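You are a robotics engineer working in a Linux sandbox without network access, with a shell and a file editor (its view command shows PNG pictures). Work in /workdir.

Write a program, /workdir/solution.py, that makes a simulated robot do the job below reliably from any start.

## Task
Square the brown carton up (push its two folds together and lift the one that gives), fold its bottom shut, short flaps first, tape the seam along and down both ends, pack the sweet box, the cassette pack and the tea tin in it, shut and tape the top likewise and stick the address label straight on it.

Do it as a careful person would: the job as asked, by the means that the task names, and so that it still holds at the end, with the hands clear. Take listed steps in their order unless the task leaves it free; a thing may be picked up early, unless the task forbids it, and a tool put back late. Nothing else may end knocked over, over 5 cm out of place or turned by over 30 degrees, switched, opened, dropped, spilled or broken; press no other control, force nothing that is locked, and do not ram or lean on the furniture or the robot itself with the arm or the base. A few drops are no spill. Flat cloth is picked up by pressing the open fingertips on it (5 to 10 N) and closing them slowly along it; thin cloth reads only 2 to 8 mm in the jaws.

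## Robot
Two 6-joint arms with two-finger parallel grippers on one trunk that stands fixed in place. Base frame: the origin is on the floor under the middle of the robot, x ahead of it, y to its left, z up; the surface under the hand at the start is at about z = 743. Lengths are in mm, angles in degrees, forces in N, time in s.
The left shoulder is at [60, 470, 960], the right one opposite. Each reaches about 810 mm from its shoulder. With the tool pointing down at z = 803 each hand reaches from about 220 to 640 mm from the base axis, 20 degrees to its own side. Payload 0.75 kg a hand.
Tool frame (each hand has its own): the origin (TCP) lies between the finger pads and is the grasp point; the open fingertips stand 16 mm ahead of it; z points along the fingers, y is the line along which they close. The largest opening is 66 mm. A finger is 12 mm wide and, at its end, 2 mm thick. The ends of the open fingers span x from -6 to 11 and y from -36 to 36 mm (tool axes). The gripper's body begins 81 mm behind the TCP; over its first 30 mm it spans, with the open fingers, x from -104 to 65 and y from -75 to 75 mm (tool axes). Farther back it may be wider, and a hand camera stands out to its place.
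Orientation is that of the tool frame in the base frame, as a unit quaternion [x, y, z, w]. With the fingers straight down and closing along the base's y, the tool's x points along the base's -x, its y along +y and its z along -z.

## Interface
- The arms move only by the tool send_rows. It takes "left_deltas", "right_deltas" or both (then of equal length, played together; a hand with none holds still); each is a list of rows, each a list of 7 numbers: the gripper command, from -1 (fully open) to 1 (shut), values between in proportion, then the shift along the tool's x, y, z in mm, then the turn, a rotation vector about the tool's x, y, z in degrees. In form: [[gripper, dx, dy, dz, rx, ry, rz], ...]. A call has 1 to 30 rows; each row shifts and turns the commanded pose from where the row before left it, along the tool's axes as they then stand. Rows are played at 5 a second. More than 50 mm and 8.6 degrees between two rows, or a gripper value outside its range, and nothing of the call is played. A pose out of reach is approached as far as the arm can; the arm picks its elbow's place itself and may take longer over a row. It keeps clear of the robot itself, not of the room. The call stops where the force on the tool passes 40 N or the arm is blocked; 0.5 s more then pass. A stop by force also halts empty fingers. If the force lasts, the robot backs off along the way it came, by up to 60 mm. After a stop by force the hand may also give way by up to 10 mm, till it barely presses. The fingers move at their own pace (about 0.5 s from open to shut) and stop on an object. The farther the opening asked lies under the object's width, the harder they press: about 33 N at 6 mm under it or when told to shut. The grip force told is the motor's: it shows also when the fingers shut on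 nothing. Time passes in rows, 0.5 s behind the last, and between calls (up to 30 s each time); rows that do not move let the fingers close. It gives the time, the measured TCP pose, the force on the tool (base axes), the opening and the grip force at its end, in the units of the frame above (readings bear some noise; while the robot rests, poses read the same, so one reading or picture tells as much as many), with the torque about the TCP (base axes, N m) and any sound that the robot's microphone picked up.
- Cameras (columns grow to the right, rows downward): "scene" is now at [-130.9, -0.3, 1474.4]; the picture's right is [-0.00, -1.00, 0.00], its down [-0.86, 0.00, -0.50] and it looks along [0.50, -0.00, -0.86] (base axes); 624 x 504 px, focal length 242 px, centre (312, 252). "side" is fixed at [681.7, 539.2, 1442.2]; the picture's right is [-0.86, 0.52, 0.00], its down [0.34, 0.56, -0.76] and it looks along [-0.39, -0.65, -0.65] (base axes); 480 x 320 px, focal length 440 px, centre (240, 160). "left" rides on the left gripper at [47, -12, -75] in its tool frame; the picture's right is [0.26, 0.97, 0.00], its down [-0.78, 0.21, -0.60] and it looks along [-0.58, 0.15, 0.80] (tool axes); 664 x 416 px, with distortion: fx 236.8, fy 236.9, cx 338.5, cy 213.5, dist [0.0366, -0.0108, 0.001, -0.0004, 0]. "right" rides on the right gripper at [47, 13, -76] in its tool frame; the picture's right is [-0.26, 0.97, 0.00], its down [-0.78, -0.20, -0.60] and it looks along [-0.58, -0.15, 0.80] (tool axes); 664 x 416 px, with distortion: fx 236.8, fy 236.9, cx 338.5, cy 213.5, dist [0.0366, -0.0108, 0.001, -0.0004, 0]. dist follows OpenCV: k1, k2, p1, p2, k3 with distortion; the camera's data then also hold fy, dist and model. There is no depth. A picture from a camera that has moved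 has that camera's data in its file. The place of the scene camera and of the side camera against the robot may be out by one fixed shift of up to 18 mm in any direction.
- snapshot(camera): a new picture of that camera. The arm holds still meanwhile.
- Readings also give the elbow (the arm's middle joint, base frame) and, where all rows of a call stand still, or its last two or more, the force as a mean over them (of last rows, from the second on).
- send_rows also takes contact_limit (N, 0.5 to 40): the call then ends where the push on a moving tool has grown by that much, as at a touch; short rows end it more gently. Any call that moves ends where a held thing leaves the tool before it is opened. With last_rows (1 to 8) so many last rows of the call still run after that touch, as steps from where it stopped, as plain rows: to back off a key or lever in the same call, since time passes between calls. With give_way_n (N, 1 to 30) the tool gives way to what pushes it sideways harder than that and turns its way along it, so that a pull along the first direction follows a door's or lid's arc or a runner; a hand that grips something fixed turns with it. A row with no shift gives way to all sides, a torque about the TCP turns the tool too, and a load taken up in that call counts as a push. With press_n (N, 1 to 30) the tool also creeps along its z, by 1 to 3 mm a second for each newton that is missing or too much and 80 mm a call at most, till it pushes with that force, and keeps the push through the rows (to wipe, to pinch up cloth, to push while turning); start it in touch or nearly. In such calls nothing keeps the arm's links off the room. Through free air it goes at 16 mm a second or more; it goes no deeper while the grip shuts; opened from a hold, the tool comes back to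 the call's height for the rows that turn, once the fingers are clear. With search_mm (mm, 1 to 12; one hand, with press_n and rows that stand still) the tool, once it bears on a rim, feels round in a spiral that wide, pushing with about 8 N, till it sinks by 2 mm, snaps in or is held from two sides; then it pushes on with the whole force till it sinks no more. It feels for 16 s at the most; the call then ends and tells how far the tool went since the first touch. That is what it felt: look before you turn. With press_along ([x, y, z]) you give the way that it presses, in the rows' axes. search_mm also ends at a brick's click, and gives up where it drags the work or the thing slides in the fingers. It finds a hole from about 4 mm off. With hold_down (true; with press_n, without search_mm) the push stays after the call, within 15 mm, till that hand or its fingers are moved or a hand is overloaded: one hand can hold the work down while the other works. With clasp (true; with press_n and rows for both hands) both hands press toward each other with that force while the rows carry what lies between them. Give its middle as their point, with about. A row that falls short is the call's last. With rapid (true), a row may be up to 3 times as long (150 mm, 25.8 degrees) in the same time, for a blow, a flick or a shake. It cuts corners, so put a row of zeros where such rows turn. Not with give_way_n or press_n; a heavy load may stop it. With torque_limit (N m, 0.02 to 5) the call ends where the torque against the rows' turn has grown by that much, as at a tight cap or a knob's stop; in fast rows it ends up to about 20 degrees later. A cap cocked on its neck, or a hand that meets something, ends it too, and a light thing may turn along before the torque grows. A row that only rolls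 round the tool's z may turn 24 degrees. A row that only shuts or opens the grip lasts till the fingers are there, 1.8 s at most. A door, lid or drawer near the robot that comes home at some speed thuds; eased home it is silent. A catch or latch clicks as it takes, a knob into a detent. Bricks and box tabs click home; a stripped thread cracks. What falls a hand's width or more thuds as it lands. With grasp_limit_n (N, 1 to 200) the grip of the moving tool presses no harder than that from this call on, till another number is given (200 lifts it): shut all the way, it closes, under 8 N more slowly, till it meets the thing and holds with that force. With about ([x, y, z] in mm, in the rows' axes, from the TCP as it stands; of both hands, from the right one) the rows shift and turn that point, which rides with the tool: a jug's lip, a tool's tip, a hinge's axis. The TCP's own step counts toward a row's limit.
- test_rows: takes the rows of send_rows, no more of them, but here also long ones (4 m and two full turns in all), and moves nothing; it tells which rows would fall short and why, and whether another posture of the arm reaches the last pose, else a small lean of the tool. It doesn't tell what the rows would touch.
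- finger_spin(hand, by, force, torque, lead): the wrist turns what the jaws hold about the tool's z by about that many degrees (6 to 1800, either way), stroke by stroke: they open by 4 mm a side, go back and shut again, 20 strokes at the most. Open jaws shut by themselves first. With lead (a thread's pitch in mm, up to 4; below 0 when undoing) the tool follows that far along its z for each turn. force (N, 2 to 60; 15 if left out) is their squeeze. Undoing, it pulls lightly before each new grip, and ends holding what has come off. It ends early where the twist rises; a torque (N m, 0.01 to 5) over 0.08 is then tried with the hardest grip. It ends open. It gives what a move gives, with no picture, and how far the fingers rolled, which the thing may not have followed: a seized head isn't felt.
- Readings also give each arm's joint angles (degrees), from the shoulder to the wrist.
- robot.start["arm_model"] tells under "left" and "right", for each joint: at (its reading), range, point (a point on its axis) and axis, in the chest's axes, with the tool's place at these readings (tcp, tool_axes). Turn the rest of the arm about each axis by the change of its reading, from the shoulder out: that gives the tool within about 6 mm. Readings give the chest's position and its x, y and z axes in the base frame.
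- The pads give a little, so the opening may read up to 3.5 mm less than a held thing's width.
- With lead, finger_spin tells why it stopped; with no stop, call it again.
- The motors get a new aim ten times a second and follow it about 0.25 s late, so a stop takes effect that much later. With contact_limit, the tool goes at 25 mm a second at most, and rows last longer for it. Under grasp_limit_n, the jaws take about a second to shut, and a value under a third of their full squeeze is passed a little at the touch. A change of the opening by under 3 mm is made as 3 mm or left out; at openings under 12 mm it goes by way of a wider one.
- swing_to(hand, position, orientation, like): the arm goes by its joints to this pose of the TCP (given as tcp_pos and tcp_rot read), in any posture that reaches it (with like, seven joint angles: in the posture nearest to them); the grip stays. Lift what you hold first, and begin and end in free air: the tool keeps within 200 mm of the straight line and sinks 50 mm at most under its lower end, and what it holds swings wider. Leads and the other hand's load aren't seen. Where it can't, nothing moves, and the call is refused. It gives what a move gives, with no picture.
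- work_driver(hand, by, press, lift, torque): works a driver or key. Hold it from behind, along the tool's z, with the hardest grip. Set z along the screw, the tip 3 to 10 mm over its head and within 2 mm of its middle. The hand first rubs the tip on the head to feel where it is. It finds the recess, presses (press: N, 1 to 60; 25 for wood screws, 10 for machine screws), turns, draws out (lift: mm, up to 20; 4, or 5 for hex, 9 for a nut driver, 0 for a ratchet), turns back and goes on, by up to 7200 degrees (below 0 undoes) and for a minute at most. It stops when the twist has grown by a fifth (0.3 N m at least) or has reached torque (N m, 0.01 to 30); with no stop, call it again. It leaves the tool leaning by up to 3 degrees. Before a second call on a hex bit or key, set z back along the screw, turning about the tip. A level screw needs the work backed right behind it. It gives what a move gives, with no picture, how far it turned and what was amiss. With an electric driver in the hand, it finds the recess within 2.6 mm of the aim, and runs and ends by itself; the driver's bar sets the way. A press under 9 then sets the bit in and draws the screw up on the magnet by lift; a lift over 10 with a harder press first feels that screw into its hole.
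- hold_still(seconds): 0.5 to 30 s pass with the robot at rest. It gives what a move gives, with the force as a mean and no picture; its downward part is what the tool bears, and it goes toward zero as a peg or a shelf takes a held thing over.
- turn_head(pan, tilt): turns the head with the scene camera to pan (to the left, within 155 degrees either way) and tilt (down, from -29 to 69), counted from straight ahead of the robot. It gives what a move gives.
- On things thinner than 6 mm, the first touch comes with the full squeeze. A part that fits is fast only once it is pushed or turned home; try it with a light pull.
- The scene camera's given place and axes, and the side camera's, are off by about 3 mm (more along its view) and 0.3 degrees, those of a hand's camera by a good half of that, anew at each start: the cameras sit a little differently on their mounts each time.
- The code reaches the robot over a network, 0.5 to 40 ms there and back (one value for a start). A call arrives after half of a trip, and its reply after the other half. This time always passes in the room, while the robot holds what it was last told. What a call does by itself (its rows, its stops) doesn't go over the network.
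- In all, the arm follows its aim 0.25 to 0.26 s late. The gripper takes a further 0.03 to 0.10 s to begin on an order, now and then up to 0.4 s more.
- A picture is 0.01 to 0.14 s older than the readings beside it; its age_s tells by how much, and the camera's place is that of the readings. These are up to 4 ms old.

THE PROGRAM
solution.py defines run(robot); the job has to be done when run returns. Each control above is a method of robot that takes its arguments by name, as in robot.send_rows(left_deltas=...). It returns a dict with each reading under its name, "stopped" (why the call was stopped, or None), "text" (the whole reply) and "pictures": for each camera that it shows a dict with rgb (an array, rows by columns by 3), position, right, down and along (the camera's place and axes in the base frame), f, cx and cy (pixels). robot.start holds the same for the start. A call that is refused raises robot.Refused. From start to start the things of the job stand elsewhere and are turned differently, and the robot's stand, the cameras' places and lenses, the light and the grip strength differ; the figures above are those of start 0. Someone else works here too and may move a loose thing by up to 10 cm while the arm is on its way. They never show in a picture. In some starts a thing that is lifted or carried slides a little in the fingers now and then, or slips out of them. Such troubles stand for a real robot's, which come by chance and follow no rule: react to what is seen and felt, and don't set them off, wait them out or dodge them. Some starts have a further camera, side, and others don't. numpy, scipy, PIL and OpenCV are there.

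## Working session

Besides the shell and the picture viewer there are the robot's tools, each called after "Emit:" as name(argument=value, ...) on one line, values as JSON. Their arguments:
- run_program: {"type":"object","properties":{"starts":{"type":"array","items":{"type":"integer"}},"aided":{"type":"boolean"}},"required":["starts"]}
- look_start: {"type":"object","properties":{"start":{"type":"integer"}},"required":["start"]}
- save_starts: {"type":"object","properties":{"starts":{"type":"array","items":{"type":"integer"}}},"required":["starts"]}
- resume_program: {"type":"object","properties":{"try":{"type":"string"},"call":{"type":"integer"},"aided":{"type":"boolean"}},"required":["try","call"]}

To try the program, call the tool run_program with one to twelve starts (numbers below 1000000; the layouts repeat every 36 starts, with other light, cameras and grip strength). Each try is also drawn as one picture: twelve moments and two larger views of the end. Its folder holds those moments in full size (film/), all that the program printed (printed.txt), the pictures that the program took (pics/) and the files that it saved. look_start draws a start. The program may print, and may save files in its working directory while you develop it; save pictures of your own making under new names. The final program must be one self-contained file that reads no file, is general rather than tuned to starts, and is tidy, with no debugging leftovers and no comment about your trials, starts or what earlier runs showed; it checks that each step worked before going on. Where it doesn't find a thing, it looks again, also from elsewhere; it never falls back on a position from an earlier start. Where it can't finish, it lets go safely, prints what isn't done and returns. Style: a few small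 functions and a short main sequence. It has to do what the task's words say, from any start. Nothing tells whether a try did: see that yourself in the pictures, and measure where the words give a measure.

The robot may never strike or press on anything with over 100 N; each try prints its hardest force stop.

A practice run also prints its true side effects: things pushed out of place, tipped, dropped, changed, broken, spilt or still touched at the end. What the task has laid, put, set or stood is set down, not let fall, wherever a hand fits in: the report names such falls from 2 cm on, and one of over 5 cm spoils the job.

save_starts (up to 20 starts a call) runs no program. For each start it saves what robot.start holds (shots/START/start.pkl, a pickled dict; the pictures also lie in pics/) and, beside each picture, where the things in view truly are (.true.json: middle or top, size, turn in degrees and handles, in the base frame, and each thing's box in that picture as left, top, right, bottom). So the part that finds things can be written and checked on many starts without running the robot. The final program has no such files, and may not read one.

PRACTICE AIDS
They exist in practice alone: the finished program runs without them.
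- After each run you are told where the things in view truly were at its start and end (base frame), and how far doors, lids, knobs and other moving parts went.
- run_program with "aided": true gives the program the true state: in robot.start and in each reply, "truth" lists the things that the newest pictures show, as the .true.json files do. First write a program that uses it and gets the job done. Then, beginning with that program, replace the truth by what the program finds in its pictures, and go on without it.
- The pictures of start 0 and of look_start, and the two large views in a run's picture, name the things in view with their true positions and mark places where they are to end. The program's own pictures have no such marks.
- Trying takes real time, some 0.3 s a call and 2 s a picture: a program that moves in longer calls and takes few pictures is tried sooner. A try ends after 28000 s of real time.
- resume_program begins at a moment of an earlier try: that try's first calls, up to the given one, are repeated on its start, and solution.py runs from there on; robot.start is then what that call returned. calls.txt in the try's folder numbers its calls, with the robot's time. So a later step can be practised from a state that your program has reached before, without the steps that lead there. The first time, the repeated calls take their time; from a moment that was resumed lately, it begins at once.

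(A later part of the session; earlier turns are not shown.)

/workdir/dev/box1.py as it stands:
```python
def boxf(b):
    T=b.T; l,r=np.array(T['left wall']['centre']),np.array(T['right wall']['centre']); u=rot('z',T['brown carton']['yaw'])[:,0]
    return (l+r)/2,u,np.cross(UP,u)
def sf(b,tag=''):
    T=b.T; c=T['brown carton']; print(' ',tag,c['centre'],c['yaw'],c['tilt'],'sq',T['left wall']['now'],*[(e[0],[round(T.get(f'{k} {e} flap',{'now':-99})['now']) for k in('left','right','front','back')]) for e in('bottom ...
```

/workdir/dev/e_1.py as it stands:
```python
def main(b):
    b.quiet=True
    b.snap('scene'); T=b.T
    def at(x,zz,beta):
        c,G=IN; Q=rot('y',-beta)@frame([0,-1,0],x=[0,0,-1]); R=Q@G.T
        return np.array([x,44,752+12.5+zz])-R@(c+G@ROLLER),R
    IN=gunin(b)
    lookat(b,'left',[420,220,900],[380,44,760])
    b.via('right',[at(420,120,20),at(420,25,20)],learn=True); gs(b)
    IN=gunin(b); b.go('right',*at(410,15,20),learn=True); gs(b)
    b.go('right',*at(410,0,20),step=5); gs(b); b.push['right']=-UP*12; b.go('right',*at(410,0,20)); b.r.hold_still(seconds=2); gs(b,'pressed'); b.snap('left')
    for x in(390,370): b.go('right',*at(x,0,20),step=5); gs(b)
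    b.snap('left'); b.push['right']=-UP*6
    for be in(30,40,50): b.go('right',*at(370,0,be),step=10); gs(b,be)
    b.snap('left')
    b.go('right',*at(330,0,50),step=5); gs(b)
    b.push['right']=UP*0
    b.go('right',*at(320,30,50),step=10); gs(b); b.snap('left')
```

Emit:
resume_program(try="078_start5", call=204, aided=true)

```text
start 5: the program ran to its end; ended at 368 s after 37 calls; force stops 0; side effects: carton back bottom is still touched; pc tea is still touched; pc sweet is still touched; pc tapes is still touched; picture: runs/079_start5/film.png
truly, at the start (base frame, mm): brown carton middle [451.0, -71.0, 735.0], turned -57.0 degrees; sweet box middle [362.0, 150.0, 751.0], turned -19.0 degrees; brown carton inside top [411.0, -97.0, 812.0], turned -57.0 degrees; cassette pack middle [386.0, 256.0, 768.0], turned -171.0 degrees; tea tin middle [499.0, 345.0, 768.0], turned 88.0 degrees; address label middle [578.0, 166.0, 808.0], turned -72.0 degrees; brown carton left bottom flap middle [359.0, -89.0, 741.0], turned to 0.0 degrees (shut 90.0, open 0.0); brown carton front bottom flap middle [374.0, -121.0, 735.0], turned to 0.0 degrees (shut 90.0, open 0.0); brown carton left wall middle [432.0, -41.0, 741.0], turned to 2.0 degrees (shut 90.0, open 0.0); brown carton back bottom flap middle [456.0, -246.0, 744.0], turned to 0.0 degrees (shut 90.0, open 0.0); brown carton left top flap middle [505.0, 6.0, 741.0], turned to 0.0 degrees (shut 90.0, open 0.0); brown carton back wall middle [533.0, -196.0, 744.0], turned to 178.0 degrees (shut 90.0, open 0.0); brown carton front top flap middle [527.0, -21.0, 735.0], turned to 0.0 degrees (shut 90.0, open 0.0); brown carton back top flap middle [609.0, -146.0, 744.0], turned to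 0.0 degrees (shut 90.0, open 0.0); label feeder middle [614.0, 178.0, 771.0], turned -72.0 degrees; red tape gun middle [495.0, -461.0, 762.0], turned 36.0 degrees
truly, at the end (base frame, mm): brown carton middle [469.0, -130.0, 862.0], turned 29.0 degrees; brown carton inside top [431.0, -63.0, 909.0], turned 29.0 degrees; cassette pack middle [70.0, -87.0, 868.0], turned 179.0 degrees; tea tin middle [69.0, 76.0, 868.0], turned 88.0 degrees; address label middle [578.0, 166.0, 808.0], turned -72.0 degrees; brown carton left bottom flap middle [363.0, -100.0, 911.0], turned to 90.0 degrees (shut 90.0, open 0.0); brown carton back bottom flap middle [406.0, -33.0, 915.0], turned to 90.3 degrees (shut 90.0, open 0.0); brown carton front bottom flap middle [460.0, -116.0, 950.0], turned to 25.9 degrees (shut 90.0, open 0.0); brown carton back wall middle [388.0, 0.0, 862.0], turned to 87.6 degrees (shut 90.0, open 0.0); brown carton right bottom flap middle [493.0, -30.0, 911.0], turned to 90.5 degrees (shut 90.0, open 0.0); brown carton back top flap middle [388.0, 0.0, 771.0], turned to 1.1 degrees (shut 90.0, open 0.0); brown carton right wall middle [525.0, -10.0, 862.0], turned to 92.4 degrees (shut 90.0, open 0.0); brown carton front top flap middle [468.0, -129.0, 771.0], turned to 2.8 degrees (shut 90.0, open 0.0); brown carton right top flap middle [525.0, -11.0, 775.0], turned to 1.4 degrees (shut 90.0, open 0.0); label feeder middle [614.0, 178.0, 771.0], turned -72.0 degrees; red tape gun middle [495.0, -461.0, 762.0], turned 36.0 degrees
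truly, parts that move: brown carton left bottom flap turns from 90 (shut) to 0 (open) degrees: 0 at the start, 0 to 153.4 on the way, 90 at the end; brown carton front bottom flap turns from 90 (shut) to 0 (open) degrees: 0 at the start, -1.5 to 54.2 on the way, 25.9 at the end; brown carton left wall turns from 90 (shut) to 0 (open) degrees: 2 at the start, 2 to 135 on the way, 92.4 at the end; brown carton back bottom flap turns from 90 (shut) to 0 (open) degrees: 0 at the start, -1.4 to 90.3 on the way, 90.3 at the end; brown carton left top flap turns from 90 (shut) to 0 (open) degrees: 0 at the start, 0 to 1.9 on the way, 1.4 at the end; brown carton back wall turns from 90 (shut) to 0 (open) degrees: 178 at the start, 45 to 178 on the way, 87.6 at the end; brown carton front top flap turns from 90 (shut) to 0 (open) degrees: 0 at the start, -0.4 to 5.9 on the way, 2.8 at the end; brown carton back top flap turns from 90 (shut) to 0 (open) degrees: 0 at the start, -2.2 to 1.1 on the way, 1.1 at the end
```

```bash
cd /workdir && ./outs && cat last && cat dev/harness.py && ./last 4 0.6 12
```

```text
== 079_start5
10:shut_bottom@205 (90) (-1 91 -1 87) (406 -102 -41 0)  mark fold 0 10 (-1 1 0)(-1 0 -3) (-1 0 2)(-1 -1 -2) 89.6
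(88) (3 90 4 87) (407 -102 -41 0)  mark fold 1 12 (-2 7 -1)(3 4 -2) (-4 -4 1)(-1 -1 -3) 88.1
(88) (11 90 12 87) (412 -101 -41 0)  mark fold 2 14 (0 9 -1)(9 7 -2) (-6 -6 1)(-1 -1 -2) 87.7
(88) (18 90 24 88) (424 -93 -37 0)  mark fold 3 16 (1 10 -2)(11 10 -3) (-6 -8 2)(-1 -2 -2) 87.8
(88) (32 90 30 88) (424 -95 -37 0)  mark fold 4 18 (1 10 1)(14 12 1) (-8 -7 3)(-3 -1 -2) 88.0
(92) (44 90 42 88) (431 -99 -36 0)  mark fold 5 20 (6 4 5)(15 10 4) (-11 -6 4)(-7 2 2) 92.4
(92) (54 90 47 89) (456 -82 -13 0)  mark fold 6 22 (6 2 9)(13 6 11) (-10 -3 8)(-5 4 7) 92.4
(92) (43 90 61 89) (460 -73 -5 0)  mark fold 7 24 (5 0 10)(9 1 12) (-6 -2 7)(-3 1 6) 92.4
(92) (28 90 71 89) (430 -64 29 0)  mark fold 8 26 (-3 10 5)(2 0 4) (-3 -3 2)(1 -3 -1) 92.4
(92) (26 90 77 89) (429 -67 29 0)  mark hold 0 28 (-6 9 3)(2 0 2) (-4 -5 0)(2 -6 -4) 92.4
(92) (26 90 83 90) (429 -66 29 0)  mark hold 1 30 (0 1 6)(2 0 6) (-2 -2 1)(2 -5 -3) 92.4
(92) (26 90 90 90) (428 -65 29 0)  mark hold 2 32 (2 -2 23)(2 -1 -2) (-3 -3 -1)(2 -4 -3) 92.4
cpu 1 t 368.1
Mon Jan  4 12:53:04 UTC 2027
#!/bin/bash
# last [cols scale n] : print out.txt of the newest run, montage of its last n pictures
cd /workdir; R=${RUN:-$(ls -dt runs/* | head -1)}; echo $R $(tail -1 $R/calls.txt); cat $R/out.txt | tr -d "'" | sed 's/\. / /g; s/\.\]/]/g; s/\[ */[/g' | tr -s ' ' | cut -c1-200; cat $R/printed.txt | tail -15
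python3 dev/mont.py v/a.png ${1:-3} ${2:-0.8} $(ls $R/pics/*.png | grep -v "${SKIP:-/000_}" | tail -n ${3:-12})
import base64,copy
STAMP=[0]; LOG=[]; VIEWS=[]
def fresh(n0): return {k:t for k,t in R.T.items() if t['n']>n0}
def cstate(C): return dict(state=copy.deepcopy(C.state),**{k:copy.deepcopy(v) for k,v in C.__dict__.items() if k not in('state','arms','robot')})
_snap=Cell.snap
def snap(C,c):
    v=_snap(C,c); VIEWS.append((c,dict(v.picture,rgb=cv2.imencode('.jpg',v.rgb,[1,96,cv2.IMWRITE_JPEG_SAMPLING_FACTOR,0x111111])[1]),v.joints,v.widths)); return v
Cell.snap=snap
def loads(C): return {h:(C.arms[h].load.name,C.arms[h].load.grip) for h in SIDE}
def keep(**k): LOG.append(0); pickle.dump(dict(k,views=VIEWS[:],step=STAMP[0],call=R.n,loads=loads(J.cell)),open(f'obs{len(LOG):03d}.pkl','wb')); VIEWS.clear()
_loc,_held,_sur=Cell.locate,Cell.locate_held,Cell.survey
def survey(C):
    _sur(C); keep(kind='survey',T=R.T,after=cstate(C))
    E={n:[(C.state[k]-v)[:3] for k,v in true_state(C,R.T,n).items() if k==n] for n in THINGS}
    print(' dz',f(C.state['table'][3]-R.T['sweet box']['foot_top_z'][0],1),*[n[:4]+f(e) for n,e in E.items() if np.abs(e).max(initial=0)>3.5])
def locate(C,n,*h,**k):
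    n0=R.n; VIEWS.clear(); before=cstate(C); trouble=None; out=None
    try: out=_loc(C,n,*h,**k)
    except Failed as e: trouble=e
    T=fresh(n0); ts=true_state(C,T,n) if T else {}; keep(kind='locate',name=n,kw=k,before=before,after=cstate(C),T=T,true=ts)
    E={k:C.state[k]-v for k,v in ts.items()}; bad=any(abs(e).max()>(15 if k=='flaps' else 5) for k,e in E.items())
    if VERB or bad or trouble: print(f'  o{len(LOG)}',n[:5],*[f(v[:3] if k==n else v) for k,v in ts.items()],*(['err',*map(f,E.values())] if bad and TRUTH<2 else []),trouble or '')
    if TRUTH>1 or TRUTH and (bad or trouble): C.state.update(ts)
    elif trouble: raise trouble
    return out
def held(C,h,n,g):
    n0=R.n; VIEWS.clear(); before=cstate(C); G=_held(C,h,n,g); T=fresh(n0); t=true_grip(C,T,h,n,G); keep(kind='held',name=n,hand=h,grip=g,got=G,before=before,T=T,true=t)
    p=ROLLER if n=='tape gun' else UP*20; e=apply(inv(G),p)-apply(inv(t),p)
    if norm(e)>6: print(f'  o{len(LOG)} held',n[:5],'err',f(e),T.get(TN.get(n,n),{}).get('tilt'))
    return t if TRUTH>1 and n=='tape gun' or TRUTH and norm(e)>10 else G
Cell.locate,Cell.locate_held,Cell.survey=locate,held,survey
def mark(J,*tag):
    print('  mark',*tag,R.n,*[f(R.last[h+'_wrist_force'])+f((J.arms[h].tool-J.arms[h].aim)[:3,3]) for h in SIDE],R.T.get('left wall',{}).get('now'))
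Job.mark=mark
_lg=Job.let_go
def let_go(J):
    import sys; e=sys.exc_info()[1]; print('FAILED',str(e)[:70],*[fr.name for fr in traceback.extract_tb(e.__traceback__)][1:4]); J.cell.snap('scene'); FAILS.append(0)
    if len(FAILS)>MAXF: raise KeyError('too many failures')
    _lg(J)
Job.let_go=let_go; FAILS=[]
_fo=Arms.follow
def follow(A,paths,**legs):
    for k,v in legs.items():
        if STAMP[0] in FILM:
            P={h:p[k] for h,p in paths.items() if k in p}; n=len([*P.values()][0])
            for i in range(0,n,EVERY):
                A.move(v,**{h:p[i:i+EVERY] for h,p in P.items()}); n0=R.n; R.snapshot(camera='side' if SIDECAM else 'scene'); print(*map(f,true_state(J.cell,fresh(n0),'carton').values()),end=''); mark(J,k,i)
            if k=='near': A.learn(*P)
            continue
        _fo(A,paths,**{k:v})
        if STAMP[0] in MARK: mark(J,k)
Arms.follow=follow
_Plan=Plan
def Plan(C):
    global PLAN
    if CK: PLAN=_Plan.__new__(_Plan); PLAN.__dict__.update(CK['plan'],cell=C)
    else: PLAN=_Plan(C); print(' plan',*[f'g{a:.0f}{f(g)} s{b:.0f}{f(q)} t{c:.0f}{f(t)}' for a,g,b,q,c,t in PLAN.log[-1:]])
    return PLAN
_seq=sequence
def sequence(job):
    global J
    J=job; C=job.cell
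    if CK:
        C.state.update(CK['cell'].pop('state')); C.__dict__.update(CK['cell']); job.__dict__.update(CK['job'])
        for h in SIDE:
            a=job.arms[h]; a.__dict__.update(CK[h]); a.load=Load(*a.load)
    for i,step in enumerate(_seq(job)):
        if CK and i<CK['i']: continue
        if i>=STOP: return
        STAMP[0]=i; print(f'{i}:{step[1].__name__}@{R.n+(CK["n"] if CK else 0)}',end=' ')
        if i: pickle.dump(dict(i=i,n=R.n+(CK['n'] if CK else 0),cell=cstate(C),job={k:v for k,v in job.__dict__.items() if k not in('cell','arms','state')},plan={k:v for k,v in PLAN.__dict__.items() if k!='cell'},**{h:{k:tuple(v) if k=='load' else v for k,v in job.arms[h].__dict__.items() if k!='state'} for h in SIDE}),open(f'ck{i}.pkl','wb'))
        yield step
_run=globals().get('run')
def run(robot):
    global R,SIDECAM
    try: robot.snapshot(camera='side'); SIDECAM=True
    except Exception: SIDECAM=False
    R=Rec(robot); R.n=int(SIDECAM); t0=time.process_time()
    try:
        if _run: _run(R)
        else:
            for what,step,*a in sequence(Job(R)): step(*a)
    except Failed as e: print('FAILED',e,[fr.name for fr in traceback.extract_tb(e.__traceback__)][1:])
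    except Exception as e: print(repr(e),[(x.name,x.lineno) for x in traceback.extract_tb(e.__traceback__)][-4:])
    R.snapshot(camera='scene'); SIDECAM and R.snapshot(camera='side'); R.turn_head(pan=150,tilt=0); R.snapshot(camera='scene')
    print('cpu',round(time.process_time()-t0),'t',R.last.get('t'))
runs/079_start5 241 368.1 s snapshot
10:shut_bottom@205 (90) (-1 91 -1 87) (406 -102 -41 0) mark fold 0 10 (-1 1 0)(-1 0 -3) (-1 0 2)(-1 -1 -2) 89.6
(88) (3 90 4 87) (407 -102 -41 0) mark fold 1 12 (-2 7 -1)(3 4 -2) (-4 -4 1)(-1 -1 -3) 88.1
(88) (11 90 12 87) (412 -101 -41 0) mark fold 2 14 (0 9 -1)(9 7 -2) (-6 -6 1)(-1 -1 -2) 87.7
(88) (18 90 24 88) (424 -93 -37 0) mark fold 3 16 (1 10 -2)(11 10 -3) (-6 -8 2)(-1 -2 -2) 87.8
(88) (32 90 30 88) (424 -95 -37 0) mark fold 4 18 (1 10 1)(14 12 1) (-8 -7 3)(-3 -1 -2) 88.0
(92) (44 90 42 88) (431 -99 -36 0) mark fold 5 20 (6 4 5)(15 10 4) (-11 -6 4)(-7 2 2) 92.4
(92) (54 90 47 89) (456 -82 -13 0) mark fold 6 22 (6 2 9)(13 6 11) (-10 -3 8)(-5 4 7) 92.4
(92) (43 90 61 89) (460 -73 -5 0) mark fold 7 24 (5 0 10)(9 1 12) (-6 -2 7)(-3 1 6) 92.4
(92) (28 90 71 89) (430 -64 29 0) mark fold 8 26 (-3 10 5)(2 0 4) (-3 -3 2)(1 -3 -1) 92.4
(92) (26 90 77 89) (429 -67 29 0) mark hold 0 28 (-6 9 3)(2 0 2) (-4 -5 0)(2 -6 -4) 92.4
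(92) (26 90 83 90) (429 -66 29 0) mark hold 1 30 (0 1 6)(2 0 6) (-2 -2 1)(2 -5 -3) 92.4
(92) (26 90 90 90) (428 -65 29 0) mark hold 2 32 (2 -2 23)(2 -1 -2) (-3 -3 -1)(2 -4 -3) 92.4
cpu 1 t 368.1
(1496, 906)
```

View /workdir/v/a.png

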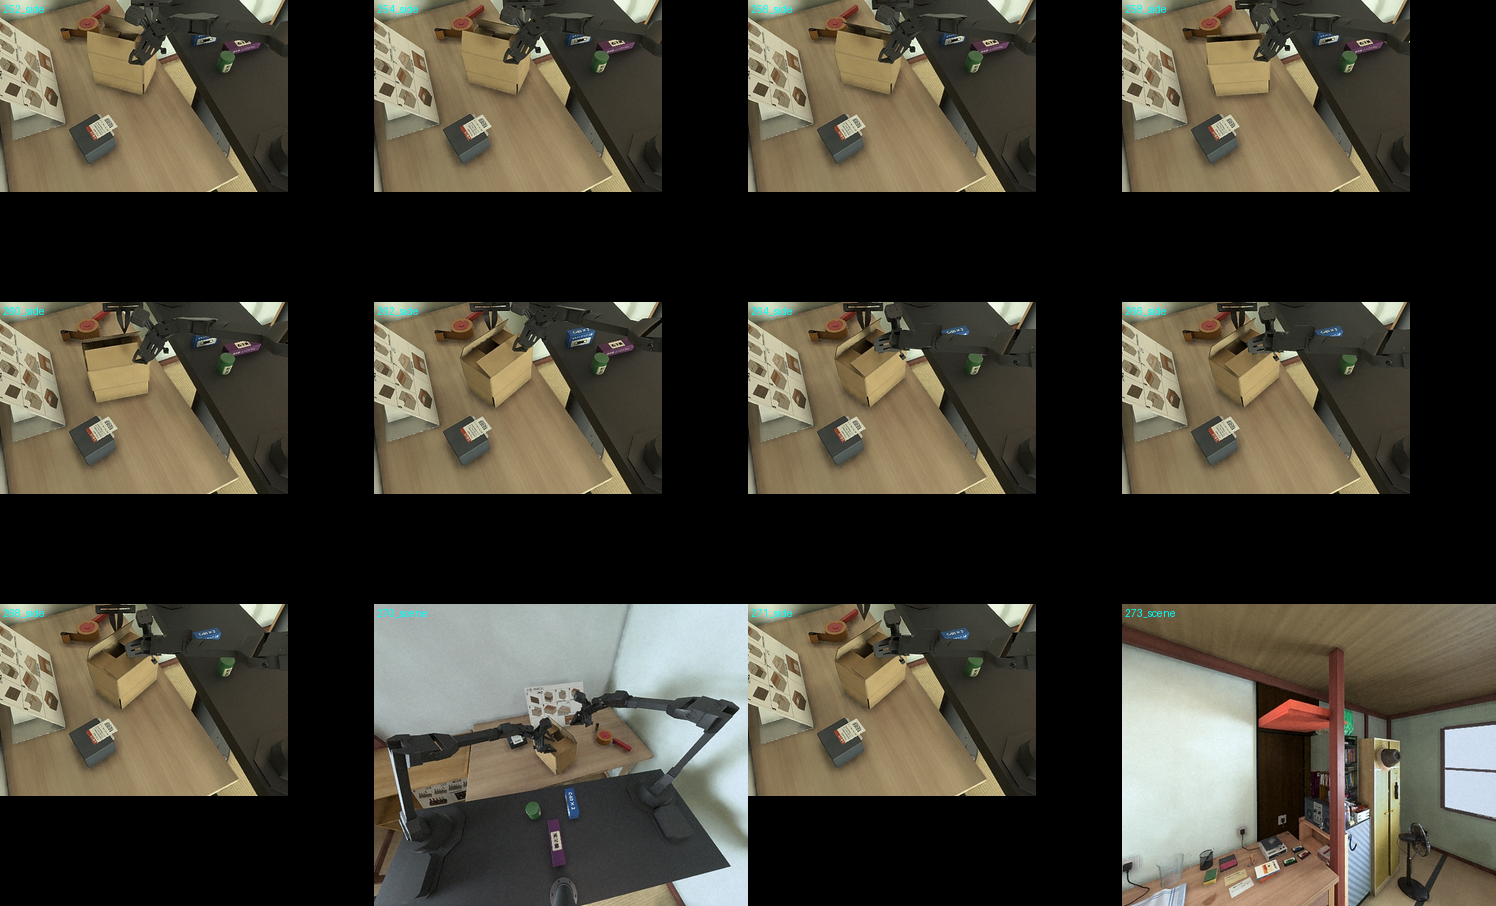

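```bash
cd /workdir && ls dev/ old/ && grep -l -i "long" dev/e_*.py && cat dev/box1.py && cat dev/e_long*.py 2>/dev/null | head -80
```

```text
dev/:
ba.py
bot1.py
box1.py
cal1.py
cal2.py
cal3.py
dims.pkl
dog.py
dry.py
dry2.py
e_1.py
e_2.py
e_3.py
e_4.py
e_cal.py
e_label_ok.py
e_pack_ok.py
e_short_ok.py
e_sq.py
e_sq_ok.py
e_survey.py
e_tape1.py
e_tape_ok.py
e_thr.py
e_top.py
ed.py
gun1.py
harness.py
kin.py
lay.py
lg.py
lib0.py
mont.py
ob.py
off.py
plan_test.py
rect.py
shim.py
st
stiff.py
survey_test.py
sv.py
t_cell.py
t_state.py
top.py
truth.py
views.py
vis.py

old/:
p1_math.py
p2_shapes.py
p3_vision.py
p4_arms.py
p5_cell.py
p6_ways.py
```

```bash
cd /workdir && cat src/p7_plan.py src/p5_cell.py
```

```text
# ---------------------------------------------------------------- where to work


def lattice(low, high):
    return np.array(list(itertools.product(*(np.linspace(a, b, int((b - a) / 45) + 2) for a, b in zip(low, high)))))


# The room that the carton takes up when flat, while it is squared and rolled, when it stands, and with its flaps spread.
FLAT_ROOM = lattice((-112, -129, 0), (262, 129, 8))
SQUARING_ROOM = np.vstack([lattice((-112, -129, 0), (200, 129, 160)), lattice((200, -129, 0), (255, 129, 50)),
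                           lattice((-220, -129, 80), (-150, 129, 120)), lattice((-END, -151, 120), (END, 151, 260))])
STANDING_ROOM = lattice((-END, -FLANK, 0), (END, FLANK, 260))
SPREAD_ROOM = lattice((-END, -155, 75), (END, 155, 150))
ASIDE = ("table", "carton", *GOODS)


def places_near(place, x, y, turns):
    """Places round the given one, the nearest first."""
    shifts = [shift + UP * turned for shift in grid(x, y, 25) for turned in turns]
    return [place[:3] + shift for shift in sorted(shifts, key=lambda shift: norm(shift * (1, 1, 4)))]


def best_place(places, ratings):
    """The place whose worst rating is best, and that rating. Early places need not be as good as late ones."""
    best = -20, places[0]
    for i, place in enumerate(places):
        needed, worst = best[0] + 0.5, 99
        for rating in ratings(place):
            worst = min(worst, rating)
            if worst < needed:
                break
        else:
            best = worst, place
        if best[0] > (1.5 if i == 0 else 6 - i / 60):
            break
    return best


class Plan:
    """Where the tape gun is to lie, where the carton is squared and rolled, and where it is packed and taped."""

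    def __init__(self, cell):
        self.cell, self.home, plans = cell, cell.state["tape gun"].copy(), []
        for reach in (0, 60, 150):
            rating, gun = best_place(places_near(self.home[:3] - Y * reach, 250, 25 if reach else 150, range(-30, 46, 15)), self.gun_ratings)
            cell.state["tape gun"] = np.array([*gun, 0])
            squaring, self.square = best_place(places_near(np.array([380, -130, -90]), 150, 150, (0, -8, 8)), self.square_ratings)
            taping, tape = best_place(places_near(np.array([410, -110, -40]), 125, 175, range(-20, 31, 10)), self.tape_ratings)
            plans.append((min(rating, squaring, taping), gun, self.square, tape))
            self.log = getattr(self, "log", []) + [(rating, gun, squaring, self.square, taping, tape)]
            if plans[-1][0] > 1.5:
                break
        cell.state["tape gun"] = self.home.copy()
        _, self.gun, self.square, self.tape = max(plans, key=first)

    def rate(self, hand, paths, but=ASIDE, load=NO_LOAD):
        return self.cell.arms.choose(hand, paths, self.cell.obstacles(*but), load)[0]

    def clearance(self, room, poses, overhang, but=ASIDE):
        """Rates how freely something gets through these poses on the table."""
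        points = apply(dense(poses, 40, 10), room)
        parts = [part for part in self.cell.obstacles(*but) if part is not PLATE or room is not FLAT_ROOM]
        beyond = distance(points[:, room[:, 2] == 0] - UP * 12, self.cell.parts("table")).max(1)
        gaps = np.minimum(distance(points, parts).min(1) - 8, overhang - beyond) / 2
        return gaps[-1] if gaps.min() > gaps[0] - 1 else gaps.min()

    def gun_ratings(self, place):
        home, G, but = self.cell.spot(self.home), self.cell.spot(place), ("table", "tape gun", *GOODS)
        yield self.rate("right", [{"at": [Aim(G @ GUN_GRIP, width=56)]}], but)
        if norm(place - self.home[:3]) > 1:
            yield self.clearance(np.vstack([lattice((-153, -28, 0), (-20, -7, 43)), lattice((-20, -55, 0), (153, 55, 55))]), [home, G], 20, but)
            yield self.rate("right", shove_paths(home, G), but)

    def square_ratings(self, place):
        start, F = self.cell.spot(self.cell.state["carton"]), self.cell.spot(place)
        halfway = unturned(start, F)
        yield self.clearance(SQUARING_ROOM, [F], 60)
        yield self.clearance(FLAT_ROOM, [start, halfway, F], 70) + 4
        for hand in SIDE:
            yield self.rate(hand, tuck_paths(raised(F, STAND), hand))
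            yield self.rate(hand, roll_paths(raised(F, STAND), F, -180, hand))
            yield self.rate(hand, roll_paths(F @ pose((20, 0, FLANK), rot(X * 90)), F, -90, hand))
            yield self.rate(hand, square_paths(F, hand, 0))
            yield self.rate(hand, drag_paths(halfway, F, hand))
        yield self.rate("right", drag_paths(start, halfway, "right", True))

    def tape_ratings(self, place):
        start, F = self.cell.spot(self.square), self.cell.spot(place)
        B, low = raised(F, STAND), raised(F, LID)
        yield self.clearance(STANDING_ROOM, [start, F], 25)
        yield self.clearance(np.vstack([STANDING_ROOM, SPREAD_ROOM]), [F], 25)
        for T in (B, low):
            yield self.rate("right", [tape_path(T, GUN_HELD)], (*ASIDE, "tape gun"), load_of("tape gun", GUN_HELD))
        yield min(self.rate("left", hold_paths(B, 1, 0)), self.rate("left", hold_paths(low, -1, -60)), self.rate("right", brace_paths(B)))
        for hand in SIDE:
            yield self.rate(hand, shut_paths(low, hand, 61))
            yield self.rate(hand, flare_paths(low, hand))
            yield self.rate(hand, slide_paths([raised(start, LID), low], hand))
        for name in GOODS:
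            yield self.rate("right", (pack_path(low, name, grip) for grip in packing_grips(name)))
# ---------------------------------------------------------------- what is known of the work

PARK = np.array([-10, -35, 125, 0, 70, 0.0])
SURVEY = np.array([[0, -5, 105, 0, 80, 0], [0, -15, 115, 40, 80, -60], [5, 0, 135, 75, 65, 40], [25, 15, 90, 45, 70, 90],
                   [50, 30, 70, 0, 65, -100], [70, 0, 110, -20, 40, -10], [75, -10, 138, -70, 45, 60],
                   [10, -15, 140, -100, -45, -90.0]])
# Where the things are looked for: the middle of a region, its half sizes, and their turns.
ANYWHERE = (480, -200), (300, 660)
REGIONS = {"sweet box": (*ANYWHERE, range(0, 180, 10)), "cassette pack": (*ANYWHERE, range(0, 180, 10)), "tea tin": (*ANYWHERE, [0]),
           "tape gun": (*ANYWHERE, range(-180, 180, 8)), "feeder": (*ANYWHERE, range(-180, 1, 12)),
           "carton": ((450, -130), (220, 320), range(-135, -40, 3)), "leaflet": ((740, -250), (170, 350), range(-125, -55, 3)),
           "table": ((580, -230), (140, 330), range(-116, -64, 2))}
THINGS = [name for name in REGIONS if name != "table"]
UNSEEN = [block(pose((520, 0, 750), rot(Y * 36)), (0, -900, 0), (200, 300, 335)), block(pose(), (0, -2000, 0), (2000, 2000, 830))]


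def grid(x, y, step):
    """Level shifts of up to so much either way."""
    return np.array([(*place, 0) for place in itertools.product(*(np.arange(-(r // step), r // step + 1) * step for r in (x, y)))], float)


class Cell:
    """The table and the things on it. Their state is x, y, turn and height; that of the arms and cameras is their error."""

    def __init__(self, robot):
        self.robot = robot
        self.errors = {name: np.zeros(6) for name in ("left", "right", "left camera", "right camera", "scene camera")}
        self.state = {name: np.zeros(6) for name in self.errors}
        self.state.update(table=np.array([550, -200, -90, 741.0]), square=np.array([2.0]), flaps=np.zeros(4))
        self.lying, self.lower, self.wood = True, 0, None
        self.arms = Arms(robot, self.state, self.obstacles)

    def spot(self, place):
        x, y, turned, height = (*place, 0)[:4]
        return pose((x, y, height + self.state["table"][3]), rot(UP * turned))

    def frame(self, name):
        T, square = self.spot(self.state[name]), self.state["square"][0]
        if name == "carton" and self.lying:
            return T @ pose((WIDTH / 2 * cos(square), 0, WIDTH / 2 * sin(square) + CARD), rot(X * 90))
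        return T @ pose(UP * (LID if self.lower else STAND) * (name == "carton"))

    def parts(self, name):
        if name == "plate":
            return [PLATE]
        if name == "table":
            return [block(self.spot(self.state[name][:3]), (-584, -346, -25), (584, 346, 0), self.wood)]
        if name == "carton":
            return carton_parts(self.frame(name), self.state["square"][0], self.state["flaps"], [self.lower] * 4)
        return SHAPES[name](self.frame(name))

    def obstacles(self, *but):
        if self.wood is None:
            return TRUNK + UNSEEN
        table, but = self.spot(self.state["table"][:3]), [*but, *[self.arms[hand].load.name for hand in SIDE]]
        walls = [block(table, (-900, 360, 0), (900, 900, 900)), block(table, (610, -346, 0), (900, 900, 900))]
        return TRUNK + walls + [part for name in REGIONS if name in self.state and name not in but for part in self.parts(name)]

    def snap(self, camera):
        picture = self.robot.snapshot(camera=camera)["pictures"][camera]
        return View(camera, picture, *({hand: getattr(self.arms[hand], key) for hand in SIDE} for key in ("joints", "opening")))

    def fit(self, views, names, spreads, reaches=(4, 3, 2, 1.5)):
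        priors = {name: (self.errors.get(name, self.state[name]), spread) for name, spread in spreads.items()}
        return fit_edges(views, self.state, lambda: [part for name in names for part in self.parts(name)],
                         priors, self.obstacles("table", *names), reaches)

    def score(self, views, name):
        return np.mean([match(view, self.state, self.parts(name), self.obstacles("table", name), ZERO[None], 0.7)[0] for view in views])

    def find(self, views, name, middle, size, turns):
        """Search the first of the pictures for a thing, and take the place that matches best in all of them."""
        state, found, shifts = self.state, [], grid(*size, 12)
        taken = np.array([ZERO, *[apply(self.frame(other), UP * 5) for other in THINGS if other in state and other != name]])
        height = state[name][3] if name in state else 0
        for turned in turns:
            state[name] = np.array([*middle, turned, height], float)
            scores = match(views[0], state, self.parts(name), [PLATE], shifts, 1.5)
            scores *= distance(taken - shifts[:, None], self.parts(name)).min(1) > 4
            found.append((scores.max(), state[name] + [*shifts[scores.argmax()], 0]))
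        fitted = []
        for _, state[name] in sorted(found, key=first)[-4:]:
            self.fit(views, [name], {name: (20, 20, 8 * (name != "tea tin"), 0)})
            fitted.append((self.score(views, name), state[name]))
        score, state[name] = max(fitted, key=first)
        return score

    def align(self, hand, views):
        """Find roughly by how much an arm's joints are misread."""
        parts = [part for name in THINGS for part in self.parts(name)]
        for blur, spread in ((5, 2.5), (2.5, 1)):
            strokes = [stroke_ends(parts, *seen_strokes(view, self.state, parts, TRUNK, 6 * blur)) for view in views]

            def score(errors):
                total = np.zeros(len(errors))
                for view, ends in zip(views, strokes):
                    places = forward(hand, view.joints[hand] + errors) @ inv(forward(hand, view.joints[hand])) @ view.told
                    uv = view.pixels(apply(inv(places), ends[::len(ends) // 100 + 1].reshape(-1, 3)))
                    total += edge_score(view, uv.reshape(len(errors), -1, 2, 2), blur).sum(1)
                return total

            self.state[hand] = search(score, self.state[hand], spread * np.array([0.6, 0.5, 0.5, 1, 1, 1]))

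    def calibrate(self, views):
        """Find the things. Then fit them, the table's height and the errors of the arms and cameras to all pictures at once."""
        self.wood = tuple(np.median(sample(views[0].rgb, views[0].project(self.state, (520, -200, 740) + grid(150, 400, 20))), 0))
        for name, region in REGIONS.items():
            self.find(views[:1], name, *region)
        places = {name: (20, 20, 5 * (name != "tea tin"), 0) for name in THINGS}
        places.update({"table": (0, 0, 0, 10), "scene camera": [9] * 3 + [0.3] * 3})
        self.fit(views[:1], [*THINGS, "plate"], places, (6, 4, 3, 2))
        for hand in SIDE:
            self.align(hand, [view for view in views if view.camera == hand])
            places.update({hand: (1.5, 0.7, 0.7, 3, 3, 3), hand + " camera": [2] * 3 + [0.2] * 3})
        self.fit(views, [*THINGS, "plate"], places, (12, 10, 8, 5, 4))
        for name in ("carton", "table"):
            self.find(views, name, *REGIONS[name])
        met = self.fit(views, [*THINGS, "plate"], places, (5, 3, 2))
        self.errors = {name: self.state[name].copy() for name in self.errors}
        return met.mean()

    def survey(self):
        """Look at the table with the head and, from many sides, with both hands."""
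        self.arms.call("turn_head", pan=-10, tilt=52)
        for hand in SIDE:
            self.arms.travel(hand, PARK, 66)
        views = [self.snap("scene")]
        for hand in SIDE:
            for posture in SURVEY:
                self.arms.travel(hand, posture)
                views.append(self.snap(hand))
            self.arms.travel(hand, PARK)
        if self.calibrate(views) < 0.15:
            raise Failed("the things on the table are not made out")

    def locate(self, name, *hands):
        """Look where a thing is now."""
        views = [self.snap(camera) for camera in ("scene", *hands)]

    def locate_held(self, hand, name, grip):
        """Look how a thing sits in the hand. Gives the tool's pose in the thing's frame."""
        views = [self.snap(camera) for camera in (hand, "scene")]
        return grip
```

```bash
cd /workdir && ls runs/036*/ && cat runs/036*/out.txt | head -40 && ls runs/035*/ && cat runs/035*/out.txt | head -30; tail -60 runs/036*/solution.py 2>/dev/null; grep -n -i "long" dev/e_short_ok.py dev/e_1.py dev/e_tape1.py | head
```

```text
calls.txt
film
film.png
log.pkl
out.txt
pics
printed.txt
solution.py
  gun  grip [-66. -15.   2.] pitch 39.6 tilt 5 roller [ 638. -327. 1030.] F [ 0.  0. -7.] 21.8
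   [320.0, -89.0, 872.0] -46.0 90 sq 88.8 ('b', [89, 90, 58, 56]) ('t', [0, 0, 2, 0]) [-0.  0.  7.] [ 1.  0. -8.]
   [320.0, -89.0, 872.0] -46.0 90 sq 88.8 ('b', [89, 90, 74, 74]) ('t', [0, 0, 1, 0]) [-1. -0. 12.] [ 1.  0. -8.]
   [321.0, -89.0, 872.0] -46.0 90 sq 88.7 ('b', [90, 90, 90, 90]) ('t', [0, 0, 1, 1]) [ 2. -5. 18.] [ 1.  1. -8.]
near roller [136.   0. -52.] yield -1 tilt 90 [ 8.  1. -5.] 21.8 [376.5 -36.  872. ] []
wall roller [124.  -1. -52.] yield 0 tilt 90 [10. -2. -5.] 21.8 [376.5 -36.  872. ] []
up roller [125.  -2. -32.] yield 1 tilt 90 [ 1.  0. -8.] 21.8 [376.5 -36.  872. ] []
up roller [125.  -2.  -7.] yield 1 tilt 90 [ 1.  0. -7.] 21.8 [376.5 -36.  872. ] []
top roller [107.   3.  14.] yield 0 tilt 92 [ 1.  0. -8.] 21.8 [376.5 -36.  872. ] []
on roller [99.  4. 14.] yield -1 tilt 91 [ 0. -0. -6.] 21.8 [376.5 -36.  872. ] []
   [321.0, -89.0, 872.0] -46.0 90 sq 88.7 ('b', [90, 90, 90, 90]) ('t', [0, 0, 1, 1]) [ 1. -5. 19.] [ 0. -0. -6.]
['red tape gun']
calls.txt
film
film.png
log.pkl
out.txt
pics
printed.txt
solution.py
   [318.0, -90.0, 872.0] -45.0 90 sq 87.4 ('b', [89, 90, 0, 0]) ('t', [0, 0, 1, -99]) [ 0. -0. -4.] [ 6.  3. -1.]
l 114.2 [439.  41. 994.] e [ 0.7 -0.3  6. ] F [ 4. -1.  1.] w 0.0 
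r 114.2 [ 298. -114.  990.] e [-1.7 -1.4  1.7] F [-3. -3.  1.] w 0.0 
  20 [320.0, -85.0, 872.0] -46.0 90 sq 87.4 ('b', [89, 90, 13, 10]) ('t', [0, 0, 1, 2]) [ 9.  0. -0.] [-7. -8.  2.]
  45 [321.0, -87.0, 872.0] -46.0 90 sq 87.4 ('b', [89, 90, 39, 27]) ('t', [0, 0, 2, 1]) [ 0. 10.  1.] [-8. -9.  2.]
  70 [322.0, -88.0, 872.0] -46.0 90 sq 87.4 ('b', [89, 90, 64, 57]) ('t', [0, 0, 2, 1]) [-0. 10.  4.] [-6. -7.  3.]
  90 [319.0, -90.0, 872.0] -46.0 90 sq 87.4 ('b', [90, 90, 81, 76]) ('t', [0, 0, 4, -1]) [ 4. -0.  8.] [-0.  1.  8.]
  free [320.0, -90.0, 872.0] -46.0 90 sq 88.8 ('b', [89, 90, 44, 42]) ('t', [0, 0, 2, 0]) [ 0. -1. -3.] [ 0.  1. -3.]
CAMP={'left':np.array([47,-12,-75.]),'right':np.array([47,13,-76.])}
CAMA={'left':unit([-.58,.15,.8]),'right':unit([-.58,-.15,.8])}
def run(robot):
    b=Bot(robot)
    try: main(b)
    except Stop: pass
    finally:
        b.save(); OUT.close()

def st(b,tag=''):
    T=b.T; c=T['brown carton']; print('   ',tag,c['centre'],c['yaw'],c['tilt'],' '.join(''.join(w[0] for w in k.split())+'=%d'%T[k]['now'] for k in T if 'now' in T[k] and (abs(T[k]['now'])>1) and k not in('back wall','right wall')))
def topgrip(h,p,yaw):
    d=p-shoulder(h); az=np.degrees(np.arctan2(d[1],d[0])); yaw=az+(yaw-az+90)%180-90
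    return rot('z',yaw)@DOWN
def shift(b,h,name,xy,yaw):
    t=b.T[name]; p=np.array([*t['centre'][:2],t['foot_top_z'][1]-12]); R=topgrip(h,p,t['yaw']); p2=np.array([*xy,p[2]]); R2=topgrip(h,p2,yaw)
    b.go(h,p+UP*110,R,-1,learn=True); b.go(h,p+UP*40,learn=True); b.go(h,p,step=15); b.go(h,g=1)
    b.via(h,[(p+UP*110,),(p2+UP*110,R2),(p2+UP*20,)],learn=True); b.go(h,p2,step=10); b.go(h,g=-1); b.go(h,p2+UP*120)
sind=lambda a:np.sin(np.radians(a)); cosd=lambda a:np.cos(np.radians(a))
def lookat(b,h,eye,target,xh=None):
    eye=np.array(eye,float); d=unit(np.array(target)-eye); best=None
    B=frame(CAMA[h],x=[1,0,0])
    for a in range(0,360,15):
        R=rot(d,a)@frame(d,x=[1,.1,.01])@B.T; p=eye-R@CAMP[h]; q=ik(h,p,R)
        low=min((p+R@k)[2] for k in([0,36,16],[0,-36,16],[-104,0,-81],[-104,0,-125],[0,75,-81],[0,-75,-81],[65,0,-80]))
        c=max(0,reach(h,p,R)-580)*5+abs(q[3])*.5+abs(q[5])*.2+max(0,q[4]-115)*9+max(0,20-q[4])*5+max(0,815-low)*9
        if best is None or c<best[0]: best=(c,p,R)
    b.via(h,[(b.cmd[h][0]+UP*40,),(best[1]+UP*40,best[2]),(best[1],)],learn=True); b.snap(h)
def boxf(b):
    T=b.T; l,r=np.array(T['left wall']['centre']),np.array(T['right wall']['centre']); u=rot('z',T['brown carton']['yaw'])[:,0]
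    return (l+r)/2,u,np.cross(UP,u)
def sf(b,tag=''):
    T=b.T; c=T['brown carton']; print(' ',tag,c['centre'],c['yaw'],c['tilt'],'sq',T['left wall']['now'],*[(e[0],[round(T.get(f'{k} {e} flap',{'now':-99})['now']) for k in('left','right','front','back')]) for e in('bottom','top')],b.F('left').round(),b.F('right').round())
ROLLER=np.array([141,-51,0.])
def gunin(b):
    t=b.T['red tape gun']; p,R=b.pose('right'); c=R.T@(t['centre']-p); h=R.T@(t['handles'][0]-p)
    d=(c-h)*[1,0,1]; x=unit(d); y=np.array([0,1.,0]); return c,np.column_stack([x,y,np.cross(x,y)])
def gs(b,tag=''):
    t=b.T['red tape gun']; p,R=b.pose('right'); c,G=gunin(b)
    print('  gun',tag,'grip',(-G.T@c).round(),'pitch',np.degrees(np.arctan2(G[2,0],-G[0,0])).round(1),'tilt',t.get('tilt'),'roller',(p+R@(c+G@ROLLER)).round(),'F',b.F('right').round(),b.last['right_width'],*[l for l in b.last['text'].split('\n') if 'sound' in l or 'heard' in l])
def main(b):
    b.quiet=True
    b.snap('scene','side'); T=b.T
    c,u,v=boxf(b); RL=frame(u*sind(40)-UP*cosd(40),x=-u); pl=c-u*70+UP*55-RL@[2,0,16]
    G=rot('z',27); H=frame([1,0,-1],x=[-1,0,-1]); p=np.array([490,-345,743])+G@[-66,-17.5,26]; R=G@H
    b.both([(pl+UP*100,RL,-1),(pl+UP*75,)],[(p+UP*220,R,-1),(p+UP*50,)],learn=True); b.go('right',p,step=12); b.go('right',g=1); b.snap('scene','right')
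    b.by('right',UP*250); b.snap('scene'); gs(b)
    b.go('left',pl+UP*25,step=8); sf(b); b.go('left',pl,step=8); sf(b); b.push['left']=-UP*12; b.go('left'); b.snap('side','left'); sf(b)
    c,u,v=boxf(b)
    def at(s,z,beta):
        k,G=IN; Q=frame(-v,x=-UP*cosd(beta)+u*sind(beta)); R=Q@G.T
        return c+u*s+UP*(54.7+z)-R@(k+G@ROLLER),R
    def rs(tag):
        b.snap('scene'); t=T['red tape gun']; p,R=b.pose('right'); c,u,v=boxf(b); k,G=gunin(b); d=R.T@(np.array(t['centre'])-t['handles'][0]); y=np.degrees(np.arcsin(d[1]/94.6))-10.7
        r=np.array(t['centre'])+R@G@rot('z',y)@ROLLER-c; print(tag,'roller',np.array([r@u,r@v,r[2]-54.7]).round(),'yield',round(y),'tilt',t['tilt'],b.F('right').round(),b.last['right_width'],c,[l for l in b.last['text'].split('\n') if 'sound' in l or 'heard' in l])
    IN=gunin(b); b.via('right',[at(170,80,-10),at(150,-50,-45)],learn=True); b.snap('scene'); IN=gunin(b); b.go('right',*at(136,-50,-45),learn=True); rs('near')
    b.go('right',*at(116,-50,-45),step=4); rs('wall'); b.snap('side')
    b.go('right',*at(118,-25,-45),step=5); rs('up'); b.go('right',*at(118,0,-45),step=5); rs('up'); b.snap('side')
    b.via('right',[at(118,8,-20),at(105,10,10)],step=5); rs('top'); b.push['right']=-UP*6; b.go('right',*at(40,12,10),step=8); rs('on'); b.snap('side','left'); sf(b)
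    print([k for k in T if 'tape' in k])
```

```bash
cd /workdir && sed -n '/^def main/,$p' runs/035*/solution.py
```

```text
def main(b):
    b.quiet=True
    b.snap('scene','side'); T=b.T; sf(b); c,u,v=boxf(b)
    def two(L,**k): b.both([tool('left',*a) for a in L],[tool('right',*a) for a in L],**k)
    def tool(h,a,r,t,off=4,up=0):
        i=-SIDE[h]*v; j=i if h=='right' else rot('z',50)@i; R=frame(j*sind(t)-UP*cosd(t),x=-j); d=UP*cosd(a)+i*sind(a); n=UP*sind(a)-i*cosd(a)
        return c-i*76.7+UP*(53+up)+d*r+n*off-R@[0,0,16],R,1
    two([(0,50,60,30,100),(0,55,60,25)],learn=True); b.quiet=False; two([(0,55,60,15)]); b.quiet=True
    for a,r,t in[(20,55,60),(45,55,50),(70,55,45),(90,50,45)]: two([(a,r,t)],step=10); sf(b,a)
    b.snap('side'); b.r.hold_still(seconds=2); two([(60,50,45,10),(20,50,50,10),(20,50,50,10,60)],step=10); sf(b,'free'); b.snap('side')
    c,u,v=boxf(b); RL=frame(u*sind(40)-UP*cosd(40),x=-u); pl=c-u*70+UP*55-RL@[2,0,16]
    t=T['red tape gun']; G=rot('z',t['yaw']); H=frame([1,0,-1],x=[-1,0,-1]); p=np.array([*t['centre'][:2],743])+G@[-66,-17.5,26]; R=G@H
    b.both([(pl+UP*90,RL,-1),(pl+UP*65,)],[(p+UP*220,R,-1),(p+UP*50,)],learn=True); b.go('right',p,step=12); b.go('right',g=1); b.snap('scene'); gs(b)
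    b.by('right',UP*250); gs(b)
    b.go('left',pl+UP*25,step=8); sf(b); b.go('left',pl,step=8); sf(b); b.push['left']=-UP*12; b.go('left'); sf(b); b.snap('side','left')
```

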